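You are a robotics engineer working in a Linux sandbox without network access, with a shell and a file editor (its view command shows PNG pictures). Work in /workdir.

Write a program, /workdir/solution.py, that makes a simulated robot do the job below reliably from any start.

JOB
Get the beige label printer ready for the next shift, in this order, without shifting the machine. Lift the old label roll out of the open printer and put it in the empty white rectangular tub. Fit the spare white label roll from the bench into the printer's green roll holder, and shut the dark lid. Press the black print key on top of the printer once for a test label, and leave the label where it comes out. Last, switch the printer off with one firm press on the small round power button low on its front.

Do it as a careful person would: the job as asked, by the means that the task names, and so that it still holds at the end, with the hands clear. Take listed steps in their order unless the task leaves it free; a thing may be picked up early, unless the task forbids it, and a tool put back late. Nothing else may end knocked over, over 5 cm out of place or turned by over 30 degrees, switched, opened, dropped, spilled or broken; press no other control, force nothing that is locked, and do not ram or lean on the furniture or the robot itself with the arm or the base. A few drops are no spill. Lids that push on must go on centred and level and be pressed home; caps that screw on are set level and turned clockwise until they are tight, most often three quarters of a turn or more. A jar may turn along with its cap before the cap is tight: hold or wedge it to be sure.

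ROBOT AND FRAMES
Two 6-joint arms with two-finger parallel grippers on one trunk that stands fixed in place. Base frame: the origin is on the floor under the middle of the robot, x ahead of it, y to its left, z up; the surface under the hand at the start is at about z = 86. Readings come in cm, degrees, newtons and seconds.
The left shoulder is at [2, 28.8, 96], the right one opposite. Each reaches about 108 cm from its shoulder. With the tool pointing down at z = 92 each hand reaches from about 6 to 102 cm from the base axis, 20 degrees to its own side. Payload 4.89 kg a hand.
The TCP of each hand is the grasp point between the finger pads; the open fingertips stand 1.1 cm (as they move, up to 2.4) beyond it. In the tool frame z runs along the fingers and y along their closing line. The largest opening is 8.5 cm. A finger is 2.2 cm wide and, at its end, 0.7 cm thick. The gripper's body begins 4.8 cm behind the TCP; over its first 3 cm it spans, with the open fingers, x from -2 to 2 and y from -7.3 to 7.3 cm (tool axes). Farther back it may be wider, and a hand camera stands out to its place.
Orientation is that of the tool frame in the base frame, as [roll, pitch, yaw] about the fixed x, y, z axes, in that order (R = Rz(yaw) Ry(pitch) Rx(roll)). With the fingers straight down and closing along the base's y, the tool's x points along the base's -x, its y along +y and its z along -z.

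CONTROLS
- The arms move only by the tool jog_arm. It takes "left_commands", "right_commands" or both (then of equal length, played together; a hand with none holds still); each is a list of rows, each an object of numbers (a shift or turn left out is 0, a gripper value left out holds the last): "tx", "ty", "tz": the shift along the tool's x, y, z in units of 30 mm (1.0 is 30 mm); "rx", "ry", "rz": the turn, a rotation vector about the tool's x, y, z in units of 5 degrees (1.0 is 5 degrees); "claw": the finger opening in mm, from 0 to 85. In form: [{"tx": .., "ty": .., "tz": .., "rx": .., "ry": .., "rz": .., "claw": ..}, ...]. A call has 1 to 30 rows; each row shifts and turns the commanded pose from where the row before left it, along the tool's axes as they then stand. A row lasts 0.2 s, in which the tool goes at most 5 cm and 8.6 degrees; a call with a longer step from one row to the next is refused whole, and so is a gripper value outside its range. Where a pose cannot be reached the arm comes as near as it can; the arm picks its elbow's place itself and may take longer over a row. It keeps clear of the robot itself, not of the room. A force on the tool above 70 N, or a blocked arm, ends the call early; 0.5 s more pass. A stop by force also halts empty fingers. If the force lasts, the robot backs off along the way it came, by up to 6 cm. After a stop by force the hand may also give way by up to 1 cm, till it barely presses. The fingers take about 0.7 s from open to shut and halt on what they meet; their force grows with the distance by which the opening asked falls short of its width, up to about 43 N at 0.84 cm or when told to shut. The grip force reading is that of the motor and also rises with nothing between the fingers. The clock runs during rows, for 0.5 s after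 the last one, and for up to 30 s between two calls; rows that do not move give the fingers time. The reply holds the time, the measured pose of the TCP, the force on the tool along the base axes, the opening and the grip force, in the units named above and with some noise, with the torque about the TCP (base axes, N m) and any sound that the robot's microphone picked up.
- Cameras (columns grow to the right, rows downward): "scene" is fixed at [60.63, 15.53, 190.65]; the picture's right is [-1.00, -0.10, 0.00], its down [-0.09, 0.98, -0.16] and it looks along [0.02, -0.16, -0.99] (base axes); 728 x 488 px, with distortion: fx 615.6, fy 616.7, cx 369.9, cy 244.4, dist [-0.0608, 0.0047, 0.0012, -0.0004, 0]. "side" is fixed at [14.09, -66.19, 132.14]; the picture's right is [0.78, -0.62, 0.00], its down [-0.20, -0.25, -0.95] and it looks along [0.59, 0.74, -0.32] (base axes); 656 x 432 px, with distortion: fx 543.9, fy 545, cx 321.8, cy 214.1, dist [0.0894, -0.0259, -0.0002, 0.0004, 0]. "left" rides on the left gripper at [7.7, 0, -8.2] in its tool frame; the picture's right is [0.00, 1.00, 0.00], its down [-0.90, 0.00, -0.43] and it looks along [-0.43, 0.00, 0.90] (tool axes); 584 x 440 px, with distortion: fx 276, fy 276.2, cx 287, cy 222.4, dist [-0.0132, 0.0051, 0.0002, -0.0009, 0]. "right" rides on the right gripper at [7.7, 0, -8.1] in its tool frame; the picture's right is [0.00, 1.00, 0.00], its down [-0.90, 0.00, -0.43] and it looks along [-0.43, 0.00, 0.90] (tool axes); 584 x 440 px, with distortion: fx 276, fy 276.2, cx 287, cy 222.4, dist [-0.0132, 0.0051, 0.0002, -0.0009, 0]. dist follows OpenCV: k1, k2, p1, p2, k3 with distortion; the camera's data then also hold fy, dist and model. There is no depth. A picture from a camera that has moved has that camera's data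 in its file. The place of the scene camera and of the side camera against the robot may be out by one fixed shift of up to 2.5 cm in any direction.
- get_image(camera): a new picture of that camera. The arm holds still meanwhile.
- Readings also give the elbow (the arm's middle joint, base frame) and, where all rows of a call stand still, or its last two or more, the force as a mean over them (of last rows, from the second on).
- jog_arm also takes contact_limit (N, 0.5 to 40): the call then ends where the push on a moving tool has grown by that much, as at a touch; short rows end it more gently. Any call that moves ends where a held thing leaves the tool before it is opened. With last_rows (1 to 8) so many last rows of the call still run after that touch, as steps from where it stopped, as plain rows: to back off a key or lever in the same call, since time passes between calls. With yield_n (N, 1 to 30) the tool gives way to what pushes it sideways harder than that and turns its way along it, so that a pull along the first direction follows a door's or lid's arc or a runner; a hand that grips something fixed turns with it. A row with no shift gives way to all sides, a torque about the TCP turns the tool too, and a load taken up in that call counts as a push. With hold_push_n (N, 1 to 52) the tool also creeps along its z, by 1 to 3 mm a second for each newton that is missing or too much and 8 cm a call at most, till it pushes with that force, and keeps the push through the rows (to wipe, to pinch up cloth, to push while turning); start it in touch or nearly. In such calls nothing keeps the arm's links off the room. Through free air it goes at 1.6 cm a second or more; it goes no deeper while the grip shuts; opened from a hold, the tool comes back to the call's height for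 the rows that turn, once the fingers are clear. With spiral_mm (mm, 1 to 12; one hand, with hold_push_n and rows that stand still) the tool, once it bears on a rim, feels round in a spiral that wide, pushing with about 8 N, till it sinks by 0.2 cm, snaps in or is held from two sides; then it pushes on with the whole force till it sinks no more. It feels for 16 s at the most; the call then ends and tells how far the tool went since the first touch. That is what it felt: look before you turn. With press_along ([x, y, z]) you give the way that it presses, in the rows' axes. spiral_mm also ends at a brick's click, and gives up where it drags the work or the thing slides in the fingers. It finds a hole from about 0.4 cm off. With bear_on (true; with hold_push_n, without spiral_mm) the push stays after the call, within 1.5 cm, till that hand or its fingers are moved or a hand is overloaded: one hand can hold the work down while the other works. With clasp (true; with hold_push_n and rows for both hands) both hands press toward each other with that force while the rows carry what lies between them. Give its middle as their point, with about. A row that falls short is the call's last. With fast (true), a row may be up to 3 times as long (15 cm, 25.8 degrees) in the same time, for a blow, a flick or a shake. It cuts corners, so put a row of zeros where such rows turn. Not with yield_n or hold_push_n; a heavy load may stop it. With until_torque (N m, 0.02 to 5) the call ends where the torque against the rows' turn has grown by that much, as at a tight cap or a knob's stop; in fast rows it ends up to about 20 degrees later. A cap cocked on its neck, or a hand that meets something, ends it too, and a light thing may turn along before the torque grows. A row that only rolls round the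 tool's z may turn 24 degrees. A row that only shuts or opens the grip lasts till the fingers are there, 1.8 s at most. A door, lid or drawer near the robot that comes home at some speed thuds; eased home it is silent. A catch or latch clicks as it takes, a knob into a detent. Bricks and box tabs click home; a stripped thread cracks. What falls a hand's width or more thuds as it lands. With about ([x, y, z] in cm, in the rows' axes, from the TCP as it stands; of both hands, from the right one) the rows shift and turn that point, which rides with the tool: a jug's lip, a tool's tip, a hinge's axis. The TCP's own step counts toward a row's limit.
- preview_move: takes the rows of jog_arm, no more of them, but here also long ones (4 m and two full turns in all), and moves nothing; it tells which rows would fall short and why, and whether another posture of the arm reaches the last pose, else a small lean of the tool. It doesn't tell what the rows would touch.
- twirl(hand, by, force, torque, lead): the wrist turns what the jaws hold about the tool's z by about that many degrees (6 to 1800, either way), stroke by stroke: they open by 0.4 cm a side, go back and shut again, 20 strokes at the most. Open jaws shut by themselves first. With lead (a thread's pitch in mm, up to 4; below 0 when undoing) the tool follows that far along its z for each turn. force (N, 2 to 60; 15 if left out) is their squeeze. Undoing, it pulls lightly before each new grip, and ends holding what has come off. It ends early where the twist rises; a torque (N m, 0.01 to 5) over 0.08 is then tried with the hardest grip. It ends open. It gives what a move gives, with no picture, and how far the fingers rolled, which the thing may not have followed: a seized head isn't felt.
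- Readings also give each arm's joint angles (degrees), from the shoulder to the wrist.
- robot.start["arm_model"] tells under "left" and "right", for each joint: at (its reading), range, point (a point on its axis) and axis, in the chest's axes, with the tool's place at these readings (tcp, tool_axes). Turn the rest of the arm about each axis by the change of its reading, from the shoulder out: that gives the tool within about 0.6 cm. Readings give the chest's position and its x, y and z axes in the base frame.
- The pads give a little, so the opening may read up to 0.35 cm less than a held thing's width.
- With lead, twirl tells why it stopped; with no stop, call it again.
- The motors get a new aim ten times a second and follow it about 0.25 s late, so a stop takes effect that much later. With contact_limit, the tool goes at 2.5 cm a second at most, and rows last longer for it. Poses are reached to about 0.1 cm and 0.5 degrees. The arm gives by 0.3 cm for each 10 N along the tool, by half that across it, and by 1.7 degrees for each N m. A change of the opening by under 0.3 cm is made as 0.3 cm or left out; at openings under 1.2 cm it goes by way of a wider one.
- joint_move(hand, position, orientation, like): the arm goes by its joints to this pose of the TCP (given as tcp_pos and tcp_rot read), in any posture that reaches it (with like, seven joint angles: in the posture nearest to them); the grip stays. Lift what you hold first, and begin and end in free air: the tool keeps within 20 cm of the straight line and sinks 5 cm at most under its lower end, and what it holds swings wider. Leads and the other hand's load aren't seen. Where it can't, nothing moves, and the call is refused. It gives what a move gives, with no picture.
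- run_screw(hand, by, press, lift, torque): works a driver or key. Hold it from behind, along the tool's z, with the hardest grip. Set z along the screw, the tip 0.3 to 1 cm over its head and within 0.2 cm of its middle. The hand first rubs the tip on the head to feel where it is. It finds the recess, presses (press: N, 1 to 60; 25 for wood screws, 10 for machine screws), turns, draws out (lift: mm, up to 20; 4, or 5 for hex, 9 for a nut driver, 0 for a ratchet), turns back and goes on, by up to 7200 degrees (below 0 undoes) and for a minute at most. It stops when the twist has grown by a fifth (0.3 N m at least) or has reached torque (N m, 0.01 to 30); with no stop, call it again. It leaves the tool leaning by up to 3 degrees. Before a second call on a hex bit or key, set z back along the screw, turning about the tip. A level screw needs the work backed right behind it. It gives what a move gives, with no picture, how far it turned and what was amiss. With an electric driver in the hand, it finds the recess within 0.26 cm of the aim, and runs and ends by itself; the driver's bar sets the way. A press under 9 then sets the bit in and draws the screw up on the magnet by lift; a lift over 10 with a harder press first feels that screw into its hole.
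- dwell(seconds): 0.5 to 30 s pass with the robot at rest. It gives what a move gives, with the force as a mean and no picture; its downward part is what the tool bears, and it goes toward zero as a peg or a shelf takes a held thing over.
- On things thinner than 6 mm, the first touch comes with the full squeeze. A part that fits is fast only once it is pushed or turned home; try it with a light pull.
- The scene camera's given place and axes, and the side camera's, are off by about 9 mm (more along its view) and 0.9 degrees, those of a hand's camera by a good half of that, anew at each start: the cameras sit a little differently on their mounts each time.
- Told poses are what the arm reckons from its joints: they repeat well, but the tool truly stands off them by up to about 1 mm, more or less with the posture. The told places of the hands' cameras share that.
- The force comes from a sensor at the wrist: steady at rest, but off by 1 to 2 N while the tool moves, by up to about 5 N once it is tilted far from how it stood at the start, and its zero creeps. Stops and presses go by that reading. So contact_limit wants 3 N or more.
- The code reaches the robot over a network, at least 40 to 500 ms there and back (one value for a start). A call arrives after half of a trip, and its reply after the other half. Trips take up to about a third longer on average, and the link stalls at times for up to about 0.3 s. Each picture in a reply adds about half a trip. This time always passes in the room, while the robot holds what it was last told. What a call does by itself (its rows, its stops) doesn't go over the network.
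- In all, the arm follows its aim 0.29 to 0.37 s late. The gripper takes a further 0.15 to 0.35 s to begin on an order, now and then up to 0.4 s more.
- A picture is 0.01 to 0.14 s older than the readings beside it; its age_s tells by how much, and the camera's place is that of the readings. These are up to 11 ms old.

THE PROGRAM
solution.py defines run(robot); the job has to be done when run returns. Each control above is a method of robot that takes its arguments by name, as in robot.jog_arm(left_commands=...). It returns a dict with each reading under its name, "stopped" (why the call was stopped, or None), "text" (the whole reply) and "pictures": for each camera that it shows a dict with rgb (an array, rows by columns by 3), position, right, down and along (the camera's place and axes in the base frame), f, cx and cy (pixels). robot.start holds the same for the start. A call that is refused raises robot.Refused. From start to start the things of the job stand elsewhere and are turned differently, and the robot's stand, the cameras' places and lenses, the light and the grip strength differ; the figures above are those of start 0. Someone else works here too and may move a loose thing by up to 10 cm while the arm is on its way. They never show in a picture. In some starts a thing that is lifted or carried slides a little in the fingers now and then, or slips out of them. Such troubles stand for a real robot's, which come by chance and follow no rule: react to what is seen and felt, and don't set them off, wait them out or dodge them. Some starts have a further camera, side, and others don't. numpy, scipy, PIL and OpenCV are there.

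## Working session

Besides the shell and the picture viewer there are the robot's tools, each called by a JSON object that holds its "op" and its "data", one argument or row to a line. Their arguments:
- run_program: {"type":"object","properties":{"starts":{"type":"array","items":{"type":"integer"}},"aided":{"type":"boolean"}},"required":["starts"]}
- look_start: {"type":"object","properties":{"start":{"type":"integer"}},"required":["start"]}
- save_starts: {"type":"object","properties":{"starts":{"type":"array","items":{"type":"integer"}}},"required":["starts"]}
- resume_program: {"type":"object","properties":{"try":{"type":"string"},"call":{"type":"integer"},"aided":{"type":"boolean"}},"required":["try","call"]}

Start 0 reads:
t: 0.0
left_tcp_pos: [33.51, 19.58, 130.37]
left_tcp_rot: [180.0, 0.0, -180.0]
left_ft_force: [0.0, 0.0, 0.0]
left_moment: [0.0, 0.0, 0.0]
left_gripper_width: 8.51
left_gripper_force: 0.1
left_joint angles: [17.0, -16.5, 0.0, 79.5, 63.0, 90.0, 17.0]
left_elbow: [-5.7, 44.9, 136.68]
right_tcp_pos: [37.35, -10.33, 123.67]
right_tcp_rot: [-180.0, 0.0, -180.0]
right_ft_force: [0.0, 0.0, 0.0]
right_moment: [0.0, 0.0, 0.0]
right_gripper_width: 8.51
right_gripper_force: 0.0
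right_joint angles: [27.8, -7.4, 0.0, 83.1, 75.7, 90.0, 27.8]
right_elbow: [0.81, -43.91, 138.11]
chest position: [-0.0, 0.01, 96.03]
chest axes: [[1.0, -0.0002, 0.0], [0.0002, 1.0, 0.0], [0.0, 0.0, 1.0]]
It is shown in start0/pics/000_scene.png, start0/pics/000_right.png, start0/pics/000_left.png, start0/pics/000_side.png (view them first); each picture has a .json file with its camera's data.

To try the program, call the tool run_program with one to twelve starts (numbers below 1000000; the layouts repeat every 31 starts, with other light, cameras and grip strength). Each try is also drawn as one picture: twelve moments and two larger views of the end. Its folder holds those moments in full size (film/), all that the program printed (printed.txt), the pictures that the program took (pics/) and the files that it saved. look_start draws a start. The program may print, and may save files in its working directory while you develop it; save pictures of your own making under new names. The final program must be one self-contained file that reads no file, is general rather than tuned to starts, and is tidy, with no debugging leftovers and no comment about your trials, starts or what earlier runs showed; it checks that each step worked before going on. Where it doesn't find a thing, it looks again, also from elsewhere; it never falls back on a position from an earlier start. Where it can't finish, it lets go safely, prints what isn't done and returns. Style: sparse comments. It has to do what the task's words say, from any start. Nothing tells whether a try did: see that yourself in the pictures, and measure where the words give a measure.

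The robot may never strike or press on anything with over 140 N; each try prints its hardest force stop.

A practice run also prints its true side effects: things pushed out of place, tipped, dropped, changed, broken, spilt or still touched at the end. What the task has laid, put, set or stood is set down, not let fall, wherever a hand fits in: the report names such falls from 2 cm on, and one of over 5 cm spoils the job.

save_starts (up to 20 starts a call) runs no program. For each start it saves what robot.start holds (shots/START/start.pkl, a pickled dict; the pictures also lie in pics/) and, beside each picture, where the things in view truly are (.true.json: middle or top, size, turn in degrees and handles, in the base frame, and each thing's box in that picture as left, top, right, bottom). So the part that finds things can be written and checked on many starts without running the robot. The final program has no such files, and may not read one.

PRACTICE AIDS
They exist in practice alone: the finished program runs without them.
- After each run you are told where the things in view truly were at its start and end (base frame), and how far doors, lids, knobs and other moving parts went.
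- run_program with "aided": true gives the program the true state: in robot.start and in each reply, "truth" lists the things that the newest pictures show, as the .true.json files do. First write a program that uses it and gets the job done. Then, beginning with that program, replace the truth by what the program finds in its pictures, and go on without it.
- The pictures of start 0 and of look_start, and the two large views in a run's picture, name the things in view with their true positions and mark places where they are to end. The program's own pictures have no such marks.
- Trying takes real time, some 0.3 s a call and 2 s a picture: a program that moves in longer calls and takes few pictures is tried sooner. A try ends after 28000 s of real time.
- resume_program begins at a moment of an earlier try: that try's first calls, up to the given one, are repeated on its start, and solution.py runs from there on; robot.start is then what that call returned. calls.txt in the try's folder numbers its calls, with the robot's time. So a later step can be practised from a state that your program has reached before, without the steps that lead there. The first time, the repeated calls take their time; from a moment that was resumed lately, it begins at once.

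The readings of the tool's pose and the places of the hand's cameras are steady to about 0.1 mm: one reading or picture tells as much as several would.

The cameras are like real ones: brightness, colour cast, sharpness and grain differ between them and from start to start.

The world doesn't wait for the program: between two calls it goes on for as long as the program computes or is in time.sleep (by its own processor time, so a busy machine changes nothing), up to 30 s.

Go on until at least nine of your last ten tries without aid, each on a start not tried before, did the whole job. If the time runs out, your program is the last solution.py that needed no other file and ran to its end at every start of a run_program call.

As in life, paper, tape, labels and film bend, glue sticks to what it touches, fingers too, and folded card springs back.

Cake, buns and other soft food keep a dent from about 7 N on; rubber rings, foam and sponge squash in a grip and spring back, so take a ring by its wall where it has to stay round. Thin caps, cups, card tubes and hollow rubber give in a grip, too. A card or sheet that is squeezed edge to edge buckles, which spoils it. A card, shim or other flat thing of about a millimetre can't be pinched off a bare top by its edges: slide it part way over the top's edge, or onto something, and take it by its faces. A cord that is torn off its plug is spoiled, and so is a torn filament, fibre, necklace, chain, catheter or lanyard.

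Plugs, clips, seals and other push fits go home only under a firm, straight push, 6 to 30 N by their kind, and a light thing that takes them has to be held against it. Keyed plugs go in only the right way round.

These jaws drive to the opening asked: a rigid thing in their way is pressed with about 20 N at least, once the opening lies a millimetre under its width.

```bash
cd /workdir; ls -laR . | head -50; for f in start0/pics/*.json; do echo $f; cat $f; echo; done; nproc; free -g; python3 -V; pip list 2>/dev/null
```

```text
.:
total 16
drwxr-xr-x  4 agent agent 4096 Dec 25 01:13 .
drwxr-xr-x 22 root  root  4096 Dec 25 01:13 ..
drwxr-xr-x  2 agent agent 4096 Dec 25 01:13 pics
drwxr-xr-x  3 agent agent 4096 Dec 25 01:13 start0

./pics:
total 8
drwxr-xr-x 2 agent agent 4096 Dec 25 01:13 .
drwxr-xr-x 4 agent agent 4096 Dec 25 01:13 ..

./start0:
total 12
drwxr-xr-x 3 agent agent 4096 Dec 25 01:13 .
drwxr-xr-x 4 agent agent 4096 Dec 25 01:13 ..
drwxr-xr-x 2 agent agent 4096 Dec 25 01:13 pics

./start0/pics:
total 1720
drwxr-xr-x 2 agent agent   4096 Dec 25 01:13 .
drwxr-xr-x 3 agent agent   4096 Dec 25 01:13 ..
-rw-r--r-- 1 agent agent    272 Jan  1  1970 000_left.json
-rw-r--r-- 1 agent agent 328812 Jan  1  1970 000_left.png
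-rw-r--r-- 1 agent agent    273 Jan  1  1970 000_right.json
-rw-r--r-- 1 agent agent 404901 Jan  1  1970 000_right.png
-rw-r--r-- 1 agent agent    275 Jan  1  1970 000_scene.json
-rw-r--r-- 1 agent agent 617122 Jan  1  1970 000_scene.png
-rw-r--r-- 1 agent agent    276 Jan  1  1970 000_side.json
-rw-r--r-- 1 agent agent 378871 Jan  1  1970 000_side.png
start0/pics/000_left.json
{"position": [25.8, 19.62, 138.59], "right": [0.0008, 1.0, -0.0021], "down": [0.9022, 0.0002, 0.4313], "along": [0.4313, -0.0022, -0.9022], "f": 276.0, "cx": 287.0, "cy": 222.4, "fy": 276.2, "dist": [-0.0132, 0.0051, 0.0002, -0.0009, 0], "model": "radial", "age_s": 0.035}
start0/pics/000_right.json
{"position": [29.73, -10.39, 131.9], "right": [0.0007, 1.0, -0.0015], "down": [0.9023, 0.0001, 0.4312], "along": [0.4312, -0.0017, -0.9023], "f": 276.0, "cx": 287.0, "cy": 222.4, "fy": 276.2, "dist": [-0.0132, 0.0051, 0.0002, -0.0009, 0], "model": "radial", "age_s": 0.029}
start0/pics/000_scene.json
{"position": [60.63, 15.53, 190.65], "right": [-0.9954, -0.0961, 0.0], "down": [-0.0949, 0.983, -0.1574], "along": [0.0151, -0.1567, -0.9875], "f": 615.6, "cx": 369.9, "cy": 244.4, "fy": 616.7, "dist": [-0.0608, 0.0047, 0.0012, -0.0004, 0], "model": "radial", "age_s": 0.105}
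start0/pics/000_side.json
{"position": [14.09, -66.19, 132.14], "right": [0.7818, -0.6235, 0.0], "down": [-0.1991, -0.2497, -0.9476], "along": [0.5909, 0.7409, -0.3193], "f": 543.9, "cx": 321.8, "cy": 214.1, "fy": 545.0, "dist": [0.0894, -0.0259, -0.0002, 0.0004, 0], "model": "radial", "age_s": 0.114}
2
               total        used        free      shared  buff/cache   available
Mem:               3           0           3           0           0           3
Swap:              0           0           0
Python 3.13.15
```

View /workdir/start0/pics/000_scene.png

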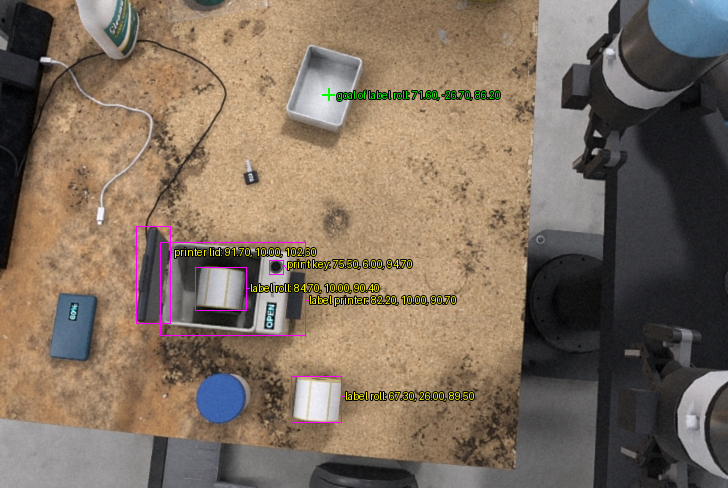

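View /workdir/start0/pics/000_right.png

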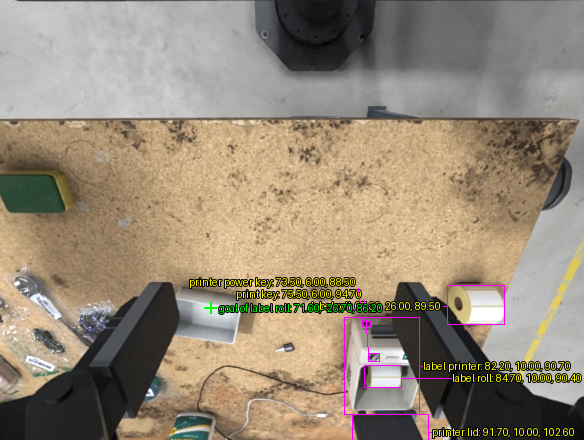

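View /workdir/start0/pics/000_left.png

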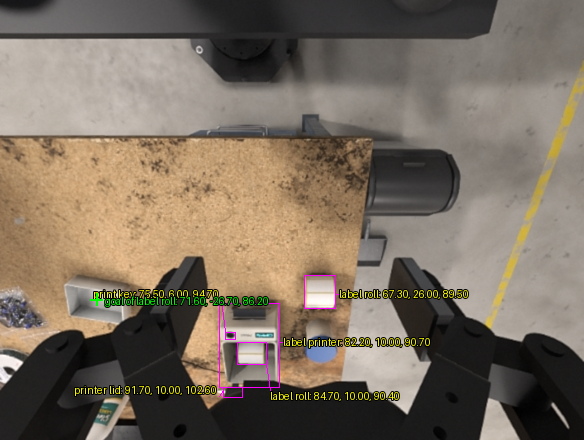

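View /workdir/start0/pics/000_side.png

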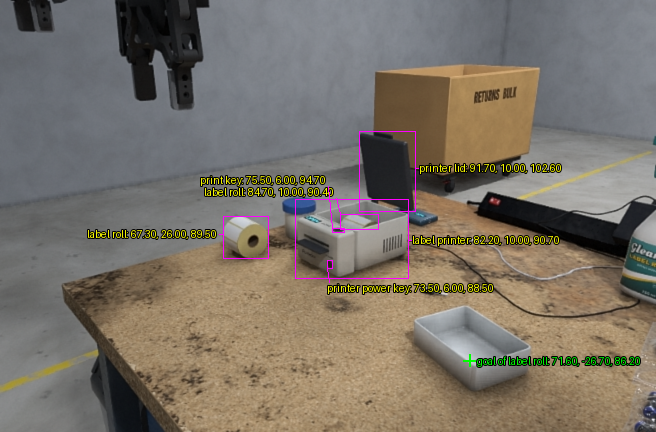

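{"op": "save_starts", "data": {
  "starts": [0,1,2,3,4,5,6,7,8,9,10,11,12,13,14,15,16,17,18,19]
}}

```text
shots/0: start.pkl, pics/000_scene.true.json, pics/000_right.true.json, pics/000_left.true.json, pics/000_side.true.json
shots/1: start.pkl, pics/000_scene.true.json, pics/000_right.true.json, pics/000_left.true.json, pics/000_side.true.json
shots/2: start.pkl, pics/000_scene.true.json, pics/000_right.true.json, pics/000_left.true.json, pics/000_side.true.json
shots/3: start.pkl, pics/000_scene.true.json, pics/000_right.true.json, pics/000_left.true.json, pics/000_side.true.json
shots/4: start.pkl, pics/000_scene.true.json, pics/000_right.true.json, pics/000_left.true.json, pics/000_side.true.json
shots/5: start.pkl, pics/000_scene.true.json, pics/000_right.true.json, pics/000_left.true.json, pics/000_side.true.json
shots/6: start.pkl, pics/000_scene.true.json, pics/000_right.true.json, pics/000_left.true.json, pics/000_side.true.json
shots/7: start.pkl, pics/000_scene.true.json, pics/000_right.true.json, pics/000_left.true.json, pics/000_side.true.json
shots/8: start.pkl, pics/000_scene.true.json, pics/000_right.true.json, pics/000_left.true.json, pics/000_side.true.json
shots/9: start.pkl, pics/000_scene.true.json, pics/000_right.true.json, pics/000_left.true.json, pics/000_side.true.json
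shots/10: start.pkl, pics/000_scene.true.json, pics/000_right.true.json, pics/000_left.true.json, pics/000_side.true.json
shots/11: start.pkl, pics/000_scene.true.json, pics/000_right.true.json, pics/000_left.true.json, pics/000_side.true.json
shots/12: start.pkl, pics/000_scene.true.json, pics/000_right.true.json, pics/000_left.true.json, pics/000_side.true.json
shots/13: start.pkl, pics/000_scene.true.json, pics/000_right.true.json, pics/000_left.true.json, pics/000_side.true.json
shots/14: start.pkl, pics/000_scene.true.json, pics/000_right.true.json, pics/000_left.true.json, pics/000_side.true.json
shots/15: start.pkl, pics/000_scene.true.json, pics/000_right.true.json, pics/000_left.true.json, pics/000_side.true.json
shots/16: start.pkl, pics/000_scene.true.json, pics/000_right.true.json, pics/000_left.true.json, pics/000_side.true.json
shots/17: start.pkl, pics/000_scene.true.json, pics/000_right.true.json, pics/000_left.true.json, pics/000_side.true.json
shots/18: start.pkl, pics/000_scene.true.json, pics/000_right.true.json, pics/000_left.true.json, pics/000_side.true.json
shots/19: start.pkl, pics/000_scene.true.json, pics/000_right.true.json, pics/000_left.true.json, pics/000_side.true.json
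```

```bash
cd /workdir; ls shots/0 shots/0/pics; cat shots/0/pics/000_scene.true.json; echo; cat shots/0/pics/000_side.true.json; python3 -c "
import pickle
s=pickle.load(open('shots/0/start.pkl','rb'))
for k,v in s.items():
    if k=='pictures':
        for c,p in v.items(): print(c,{a:(b.shape if a=='rgb' else b) for a,b in p.items()})
    else: print(k,v)
"; python3 -c "import cv2,scipy,numpy,PIL;print(cv2.__version__,scipy.__version__,numpy.__version__,PIL.__version__)"; python3 -c "help('modules')" 2>/dev/null | tail -90
```

```text
shots/0:
pics
start.pkl

shots/0/pics:
000_left.json
000_left.png
000_left.true.json
000_right.json
000_right.png
000_right.true.json
000_scene.json
000_scene.png
000_scene.true.json
000_side.json
000_side.png
000_side.true.json
{"time_s": 0.0, "things": [{"name": "label roll", "centre": [84.7, 10.0, 90.4], "size": [6.2, 7.2, 7.2], "yaw": -90.0, "tilt": 4, "foot_top_z": [86.5, 94.2], "box": [195, 267, 246, 310]}, {"name": "sorting tub", "top": [71.6, -26.7, 86.2], "size": [8.8, 11.8], "yaw": -12.0}, {"name": "label roll", "centre": [67.3, 26.0, 89.5], "size": [6.2, 7.2, 7.2], "yaw": -90.0, "tilt": 11, "foot_top_z": [85.3, 93.8], "box": [291, 376, 341, 422]}, {"name": "printer lid", "centre": [91.7, 10.0, 102.6], "handles": [[90.5, 10.0, 110.3]], "moves": "turns", "axis": [0.0, 1.0, 0.0], "pivot": [92.7, 10.0, 95.0], "now": 78.0, "shut_open": [0.0, 105.0], "box": [136, 226, 170, 323]}, {"name": "print key", "centre": [75.5, 6.0, 94.7], "handles": [[75.5, 6.0, 94.9]], "moves": "slides", "axis": [0.0, 0.0, -1.0], "now": -0.0, "shut_open": [0.0, 0.2], "box": [269, 260, 283, 274]}, {"name": "printer power key", "centre": [73.5, 6.0, 88.5], "handles": [[73.4, 6.0, 88.5]], "moves": "slides", "axis": [1.0, 0.0, 0.0], "now": -0.0, "shut_open":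 [0.0, 0.2]}, {"name": "label printer", "centre": [82.2, 10.0, 90.7], "size": [13.0, 22.0, 9.4], "yaw": -90.0, "tilt": 0, "foot_top_z": [86.0, 95.4], "box": [160, 242, 305, 335]}]}
{"time_s": 0.0, "things": [{"name": "label roll", "centre": [84.7, 10.0, 90.4], "size": [6.2, 7.2, 7.2], "yaw": -90.0, "tilt": 4, "foot_top_z": [86.5, 94.2], "box": [340, 214, 378, 229]}, {"name": "sorting tub", "top": [71.6, -26.7, 86.2], "size": [8.8, 11.8], "yaw": -12.0}, {"name": "label roll", "centre": [67.3, 26.0, 89.5], "size": [6.2, 7.2, 7.2], "yaw": -90.0, "tilt": 11, "foot_top_z": [85.3, 93.8], "box": [223, 216, 268, 258]}, {"name": "printer lid", "centre": [91.7, 10.0, 102.6], "handles": [[90.5, 10.0, 110.3]], "moves": "turns", "axis": [0.0, 1.0, 0.0], "pivot": [92.7, 10.0, 95.0], "now": 78.0, "shut_open": [0.0, 105.0], "box": [359, 131, 415, 211]}, {"name": "print key", "centre": [75.5, 6.0, 94.7], "handles": [[75.5, 6.0, 94.9]], "moves": "slides", "axis": [0.0, 0.0, -1.0], "now": -0.0, "shut_open": [0.0, 0.2], "box": [332, 228, 344, 232]}, {"name": "printer power key", "centre": [73.5, 6.0, 88.5], "handles": [[73.4, 6.0, 88.5]], "moves": "slides", "axis": [1.0, 0.0, 0.0], "now": -0.0, "shut_open": [0.0, 0.2], "box": [327, 260, 332, 268]}, {"name": "label printer", "centre": [82.2, 10.0, 90.7], "size": [13.0, 22.0, 9.4], "yaw": -90.0, "tilt": 0, "foot_top_z": [86.0, 95.4], "box": [295, 199, 408, 278]}]}stopped None
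text t: 0.0
left_tcp_pos: [33.51, 19.58, 130.37]
left_tcp_rot: [180.0, 0.0, -180.0]
left_ft_force: [0.0, 0.0, 0.0]
left_moment: [0.0, 0.0, 0.0]
left_gripper_width: 8.51
left_gripper_force: 0.1
left_joint angles: [17.0, -16.5, 0.0, 79.5, 63.0, 90.0, 17.0]
left_elbow: [-5.7, 44.9, 136.68]
right_tcp_pos: [37.35, -10.33, 123.67]
right_tcp_rot: [-180.0, 0.0, -180.0]
right_ft_force: [0.0, 0.0, 0.0]
right_moment: [0.0, 0.0, 0.0]
right_gripper_width: 8.51
right_gripper_force: 0.0
right_joint angles: [27.8, -7.4, 0.0, 83.1, 75.7, 90.0, 27.8]
right_elbow: [0.81, -43.91, 138.11]
chest position: [-0.0, 0.01, 96.03]
chest axes: [[1.0, -0.0002, 0.0], [0.0002, 1.0, 0.0], [0.0, 0.0, 1.0]]
t 0.0
left_tcp_pos [33.51, 19.58, 130.37]
left_tcp_rot [180.0, 0.0, -180.0]
left_ft_force [0.0, 0.0, 0.0]
left_moment [0.0, 0.0, 0.0]
left_gripper_width 8.51
left_gripper_force 0.1
left_joint angles [17.0, -16.5, 0.0, 79.5, 63.0, 90.0, 17.0]
left_elbow [-5.7, 44.9, 136.68]
right_tcp_pos [37.35, -10.33, 123.67]
right_tcp_rot [-180.0, 0.0, -180.0]
right_ft_force [0.0, 0.0, 0.0]
right_moment [0.0, 0.0, 0.0]
right_gripper_width 8.51
right_gripper_force 0.0
right_joint angles [27.8, -7.4, 0.0, 83.1, 75.7, 90.0, 27.8]
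right_elbow [0.81, -43.91, 138.11]
chest position [-0.0, 0.01, 96.03]
chest axes [[1.0, -0.0002, 0.0], [0.0002, 1.0, 0.0], [0.0, 0.0, 1.0]]
scene {'position': array([ 60.63,  15.53, 190.65]), 'right': array([-0.9954, -0.0961,  0.    ]), 'down': array([-0.0949,  0.983 , -0.1574]), 'along': array([ 0.0151, -0.1567, -0.9875]), 'f': 615.6, 'cx': 369.9, 'cy': 244.4, 'fy': 616.7, 'dist': array([-0.0608,  0.0047,  0.0012, -0.0004,  0.    ]), 'model': 'radial', 'age_s': 0.105, 'rgb': (488, 728, 3)}
right {'position': array([ 29.73, -10.39, 131.9 ]), 'right': array([ 7.0e-04,  1.0e+00, -1.5e-03]), 'down': array([9.023e-01, 1.000e-04, 4.312e-01]), 'along': array([ 0.4312, -0.0017, -0.9023]), 'f': 276.0, 'cx': 287.0, 'cy': 222.4, 'fy': 276.2, 'dist': array([-0.0132,  0.0051,  0.0002, -0.0009,  0.    ]), 'model': 'radial', 'age_s': 0.029, 'rgb': (440, 584, 3)}
left {'position': array([ 25.8 ,  19.62, 138.59]), 'right': array([ 8.0e-04,  1.0e+00, -2.1e-03]), 'down': array([9.022e-01, 2.000e-04, 4.313e-01]), 'along': array([ 0.4313, -0.0022, -0.9022]), 'f': 276.0, 'cx': 287.0, 'cy': 222.4, 'fy': 276.2, 'dist': array([-0.0132,  0.0051,  0.0002, -0.0009,  0.    ]), 'model': 'radial', 'age_s': 0.035, 'rgb': (440, 584, 3)}
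side {'position': array([ 14.09, -66.19, 132.14]), 'right': array([ 0.7818, -0.6235,  0.    ]), 'down': array([-0.1991, -0.2497, -0.9476]), 'along': array([ 0.5909,  0.7409, -0.3193]), 'f': 543.9, 'cx': 321.8, 'cy': 214.1, 'fy': 545.0, 'dist': array([ 0.0894, -0.0259, -0.0002,  0.0004,  0.    ]), 'model': 'radial', 'age_s': 0.114, 'rgb': (432, 656, 3)}
arm_model {'left': {'at': [16.98, -16.51, 0.0, 79.46, 62.98, 90.0, 16.99], 'range': [[-170.0, 170.0], [-95.0, 112.0], [0.0, 0.0], [2.0, 164.0], [-66.0, 273.0], [-170.0, 170.0], [-175.0, 175.0]], 'point': [[6.0, 42.0, 0.0], [1.97, 28.8, 0.0], [1.97, 28.8, 0.0], [-5.75, 44.86, 40.75], [27.64, 34.66, 58.57], [23.93, 22.51, 58.57], [33.5, 19.59, 48.58]], 'axis': [[0.0, 0.0, -1.0], [0.2921, 0.9564, 0.0], [0.0, 0.0, 0.0], [0.2921, 0.9564, 0.0], [-0.2921, -0.9564, 0.0], [0.9564, -0.2921, 0.0004], [-0.0004, 0.0001, 1.0]], 'slides': [False, False, False, False, False, False, False], 'tcp': [33.5, 19.59, 34.37], 'tool_axes': [[-1.0, -0.0001, -0.0004], [-0.0001, 1.0, -0.0001], [0.0004, -0.0001, -1.0]]}, 'right': {'at': [27.78, -7.4, 0.0, 83.06, 75.67, 89.99, 27.78], 'range': [[-170.0, 170.0], [-95.0, 112.0], [0.0, 0.0], [2.0, 164.0], [-66.0, 273.0], [-170.0, 170.0], [-175.0, 175.0]], 'point': [[6.0, -42.0, 0.0], [-0.43, -29.79, 0.0], [-0.43, -29.79, 0.0], [0.83, -43.93, 42.15], [34.43, -26.23, 51.86], [28.51, -14.99, 51.86], [37.36, -10.33, 41.86]], 'axis': [[0.0, 0.0, 1.0], [-0.4661, 0.8847, 0.0], [0.0, 0.0, 0.0], [-0.4661, 0.8847, 0.0], [0.4661, -0.8847, 0.0], [-0.8847, -0.4661, -0.0003], [0.0002, 0.0002, -1.0]], 'slides': [False, False, False, False, False, False, False], 'tcp': [37.36, -10.33, 27.66], 'tool_axes': [[-1.0, 0.0, -0.0002], [0.0, 1.0, 0.0002], [0.0002, 0.0002, -1.0]]}}
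4.12.0 1.16.1 2.3.5 12.3.0

Please wait a moment while I gather a list of all available modules...

OpenGL              _stat               fcntl               readline
PIL                 _statistics         filecmp             reprlib
__future__          _string             fileinput           resource
__hello__           _strptime           fnmatch             rlcompleter
__phello__          _struct             fractions           robot_link
_abc                _suggestions        fsspec              runpy
_aix_support        _symtable           ftplib              sched
_android_support    _sysconfig          functools           scipy
_apple_support      _sysconfigdata__linux_x86_64-linux-gnu gc                  secrets
_ast                _testbuffer         genericpath         select
_asyncio            _testcapi           getopt              selectors
_bisect             _testclinic         getpass             shelve
_blake2             _testclinic_limited gettext             shlex
_bz2                _testexternalinspection glfw                shutil
_codecs             _testimportmultiple glob                signal
_codecs_cn          _testinternalcapi   graphlib            site
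_codecs_hk          _testlimitedcapi    grp                 smtplib
_codecs_iso2022     _testmultiphase     gzip                socket
_codecs_jp          _testsinglephase    hashlib             socketserver
_codecs_kr          _thread             heapq               sqlite3
_codecs_tw          _threading_local    hmac                sre_compile
_collections        _tokenize           html                sre_constants
_collections_abc    _tracemalloc        http                sre_parse
_colorize           _typing             idlelib             ssl
_compat_pickle      _uuid               imaplib             stat
_compression        _warnings           importlib           statistics
_contextvars        _weakref            importlib_resources string
_csv                _weakrefset         inspect             stringprep
_ctypes             _xxtestfuzz         io                  struct
_ctypes_test        _zoneinfo           ipaddress           subprocess
_curses             abc                 itertools           symtable
_curses_panel       absl                json                sys
_datetime           antigravity         keyword             sysconfig
_dbm                argparse            linecache           syslog
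_decimal            array               locale              tabnanny
_elementtree        ast                 logging             tarfile
_functools          asyncio             lzma                tempfile
_gdbm               atexit              mailbox             termios
_hashlib            base64              marshal             test
_heapq              bdb                 math                textwrap
_imp                binascii            mimetypes           this
_interpchannels     bisect              mmap                threading
_interpqueues       builtins            modulefinder        time
_interpreters       bz2                 mujoco              timeit
_io                 cProfile            multiprocessing     tkinter
_ios_support        calendar            netrc               token
_json               cmath               ntpath              tokenize
_locale             cmd                 nturl2path          tomllib
_lsprof             code                numbers             trace
_lzma               codecs              numpy               traceback
_markupbase         codeop              opcode              tracemalloc
_md5                collections         operator            tty
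_multibytecodec     colorsys            optparse            turtle
_multiprocessing    compileall          os                  turtledemo
_opcode             concurrent          pathlib             types
_opcode_metadata    configparser        pdb                 typing
_operator           contextlib          pickle              typing_extensions
_osx_support        contextvars         pickletools         unicodedata
_pickle             copy                pkgutil             unittest
_posixshmem         copyreg             platform            urllib
_posixsubprocess    csv                 plistlib            uuid
_py_abc             ctypes              poplib              venv
_pydatetime         curses              posix               warnings
_pydecimal          cv2                 posixpath           wave
_pyio               dataclasses         pprint              weakref
_pylong             datetime            profile             webbrowser
_pyrepl             dbm                 pstats              wsgiref
_queue              decimal             pty                 xml
_random             difflib             pwd                 xmlrpc
_sha1               dis                 py_compile          xxlimited
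_sha2               doctest             pyclbr              xxlimited_35
_sha3               email               pydoc               xxsubtype
_signal             encodings           pydoc_data          zipapp
_sitebuiltins       ensurepip           pyexpat             zipfile
_socket             enum                queue               zipimport
_sqlite3            errno               quopri              zipp
_sre                etils               random              zlib
_ssl                faulthandler        re                  zoneinfo

Enter any module name to get more help.  Or, type "modules spam" to search
for modules whose name or summary contain the string "spam".
```

{"op": "save_starts", "data": {
  "starts": [20,21,22,23,24,25,26,27,28,29,30,31,32,33,34,35,36,37,38,39]
}}

```text
shots/20: start.pkl, pics/000_scene.true.json, pics/000_right.true.json, pics/000_left.true.json, pics/000_side.true.json
shots/21: start.pkl, pics/000_scene.true.json, pics/000_right.true.json, pics/000_left.true.json, pics/000_side.true.json
shots/22: start.pkl, pics/000_scene.true.json, pics/000_right.true.json, pics/000_left.true.json, pics/000_side.true.json
shots/23: start.pkl, pics/000_scene.true.json, pics/000_right.true.json, pics/000_left.true.json, pics/000_side.true.json
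shots/24: start.pkl, pics/000_scene.true.json, pics/000_right.true.json, pics/000_left.true.json, pics/000_side.true.json
shots/25: start.pkl, pics/000_scene.true.json, pics/000_right.true.json, pics/000_left.true.json, pics/000_side.true.json
shots/26: start.pkl, pics/000_scene.true.json, pics/000_right.true.json, pics/000_left.true.json, pics/000_side.true.json
shots/27: start.pkl, pics/000_scene.true.json, pics/000_right.true.json, pics/000_left.true.json, pics/000_side.true.json
shots/28: start.pkl, pics/000_scene.true.json, pics/000_right.true.json, pics/000_left.true.json, pics/000_side.true.json
shots/29: start.pkl, pics/000_scene.true.json, pics/000_right.true.json, pics/000_left.true.json, pics/000_side.true.json
shots/30: start.pkl, pics/000_scene.true.json, pics/000_right.true.json, pics/000_left.true.json, pics/000_side.true.json
shots/31: start.pkl, pics/000_scene.true.json, pics/000_right.true.json, pics/000_left.true.json, pics/000_side.true.json
shots/32: start.pkl, pics/000_scene.true.json, pics/000_right.true.json, pics/000_left.true.json, pics/000_side.true.json
shots/33: start.pkl, pics/000_scene.true.json, pics/000_right.true.json, pics/000_left.true.json, pics/000_side.true.json
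shots/34: start.pkl, pics/000_scene.true.json, pics/000_right.true.json, pics/000_left.true.json, pics/000_side.true.json
shots/35: start.pkl, pics/000_scene.true.json, pics/000_right.true.json, pics/000_left.true.json, pics/000_side.true.json
shots/36: start.pkl, pics/000_scene.true.json, pics/000_right.true.json, pics/000_left.true.json, pics/000_side.true.json
shots/37: start.pkl, pics/000_scene.true.json, pics/000_right.true.json, pics/000_left.true.json, pics/000_side.true.json
shots/38: start.pkl, pics/000_scene.true.json, pics/000_right.true.json, pics/000_left.true.json, pics/000_side.true.json
shots/39: start.pkl, pics/000_scene.true.json, pics/000_right.true.json, pics/000_left.true.json, pics/000_side.true.json
```

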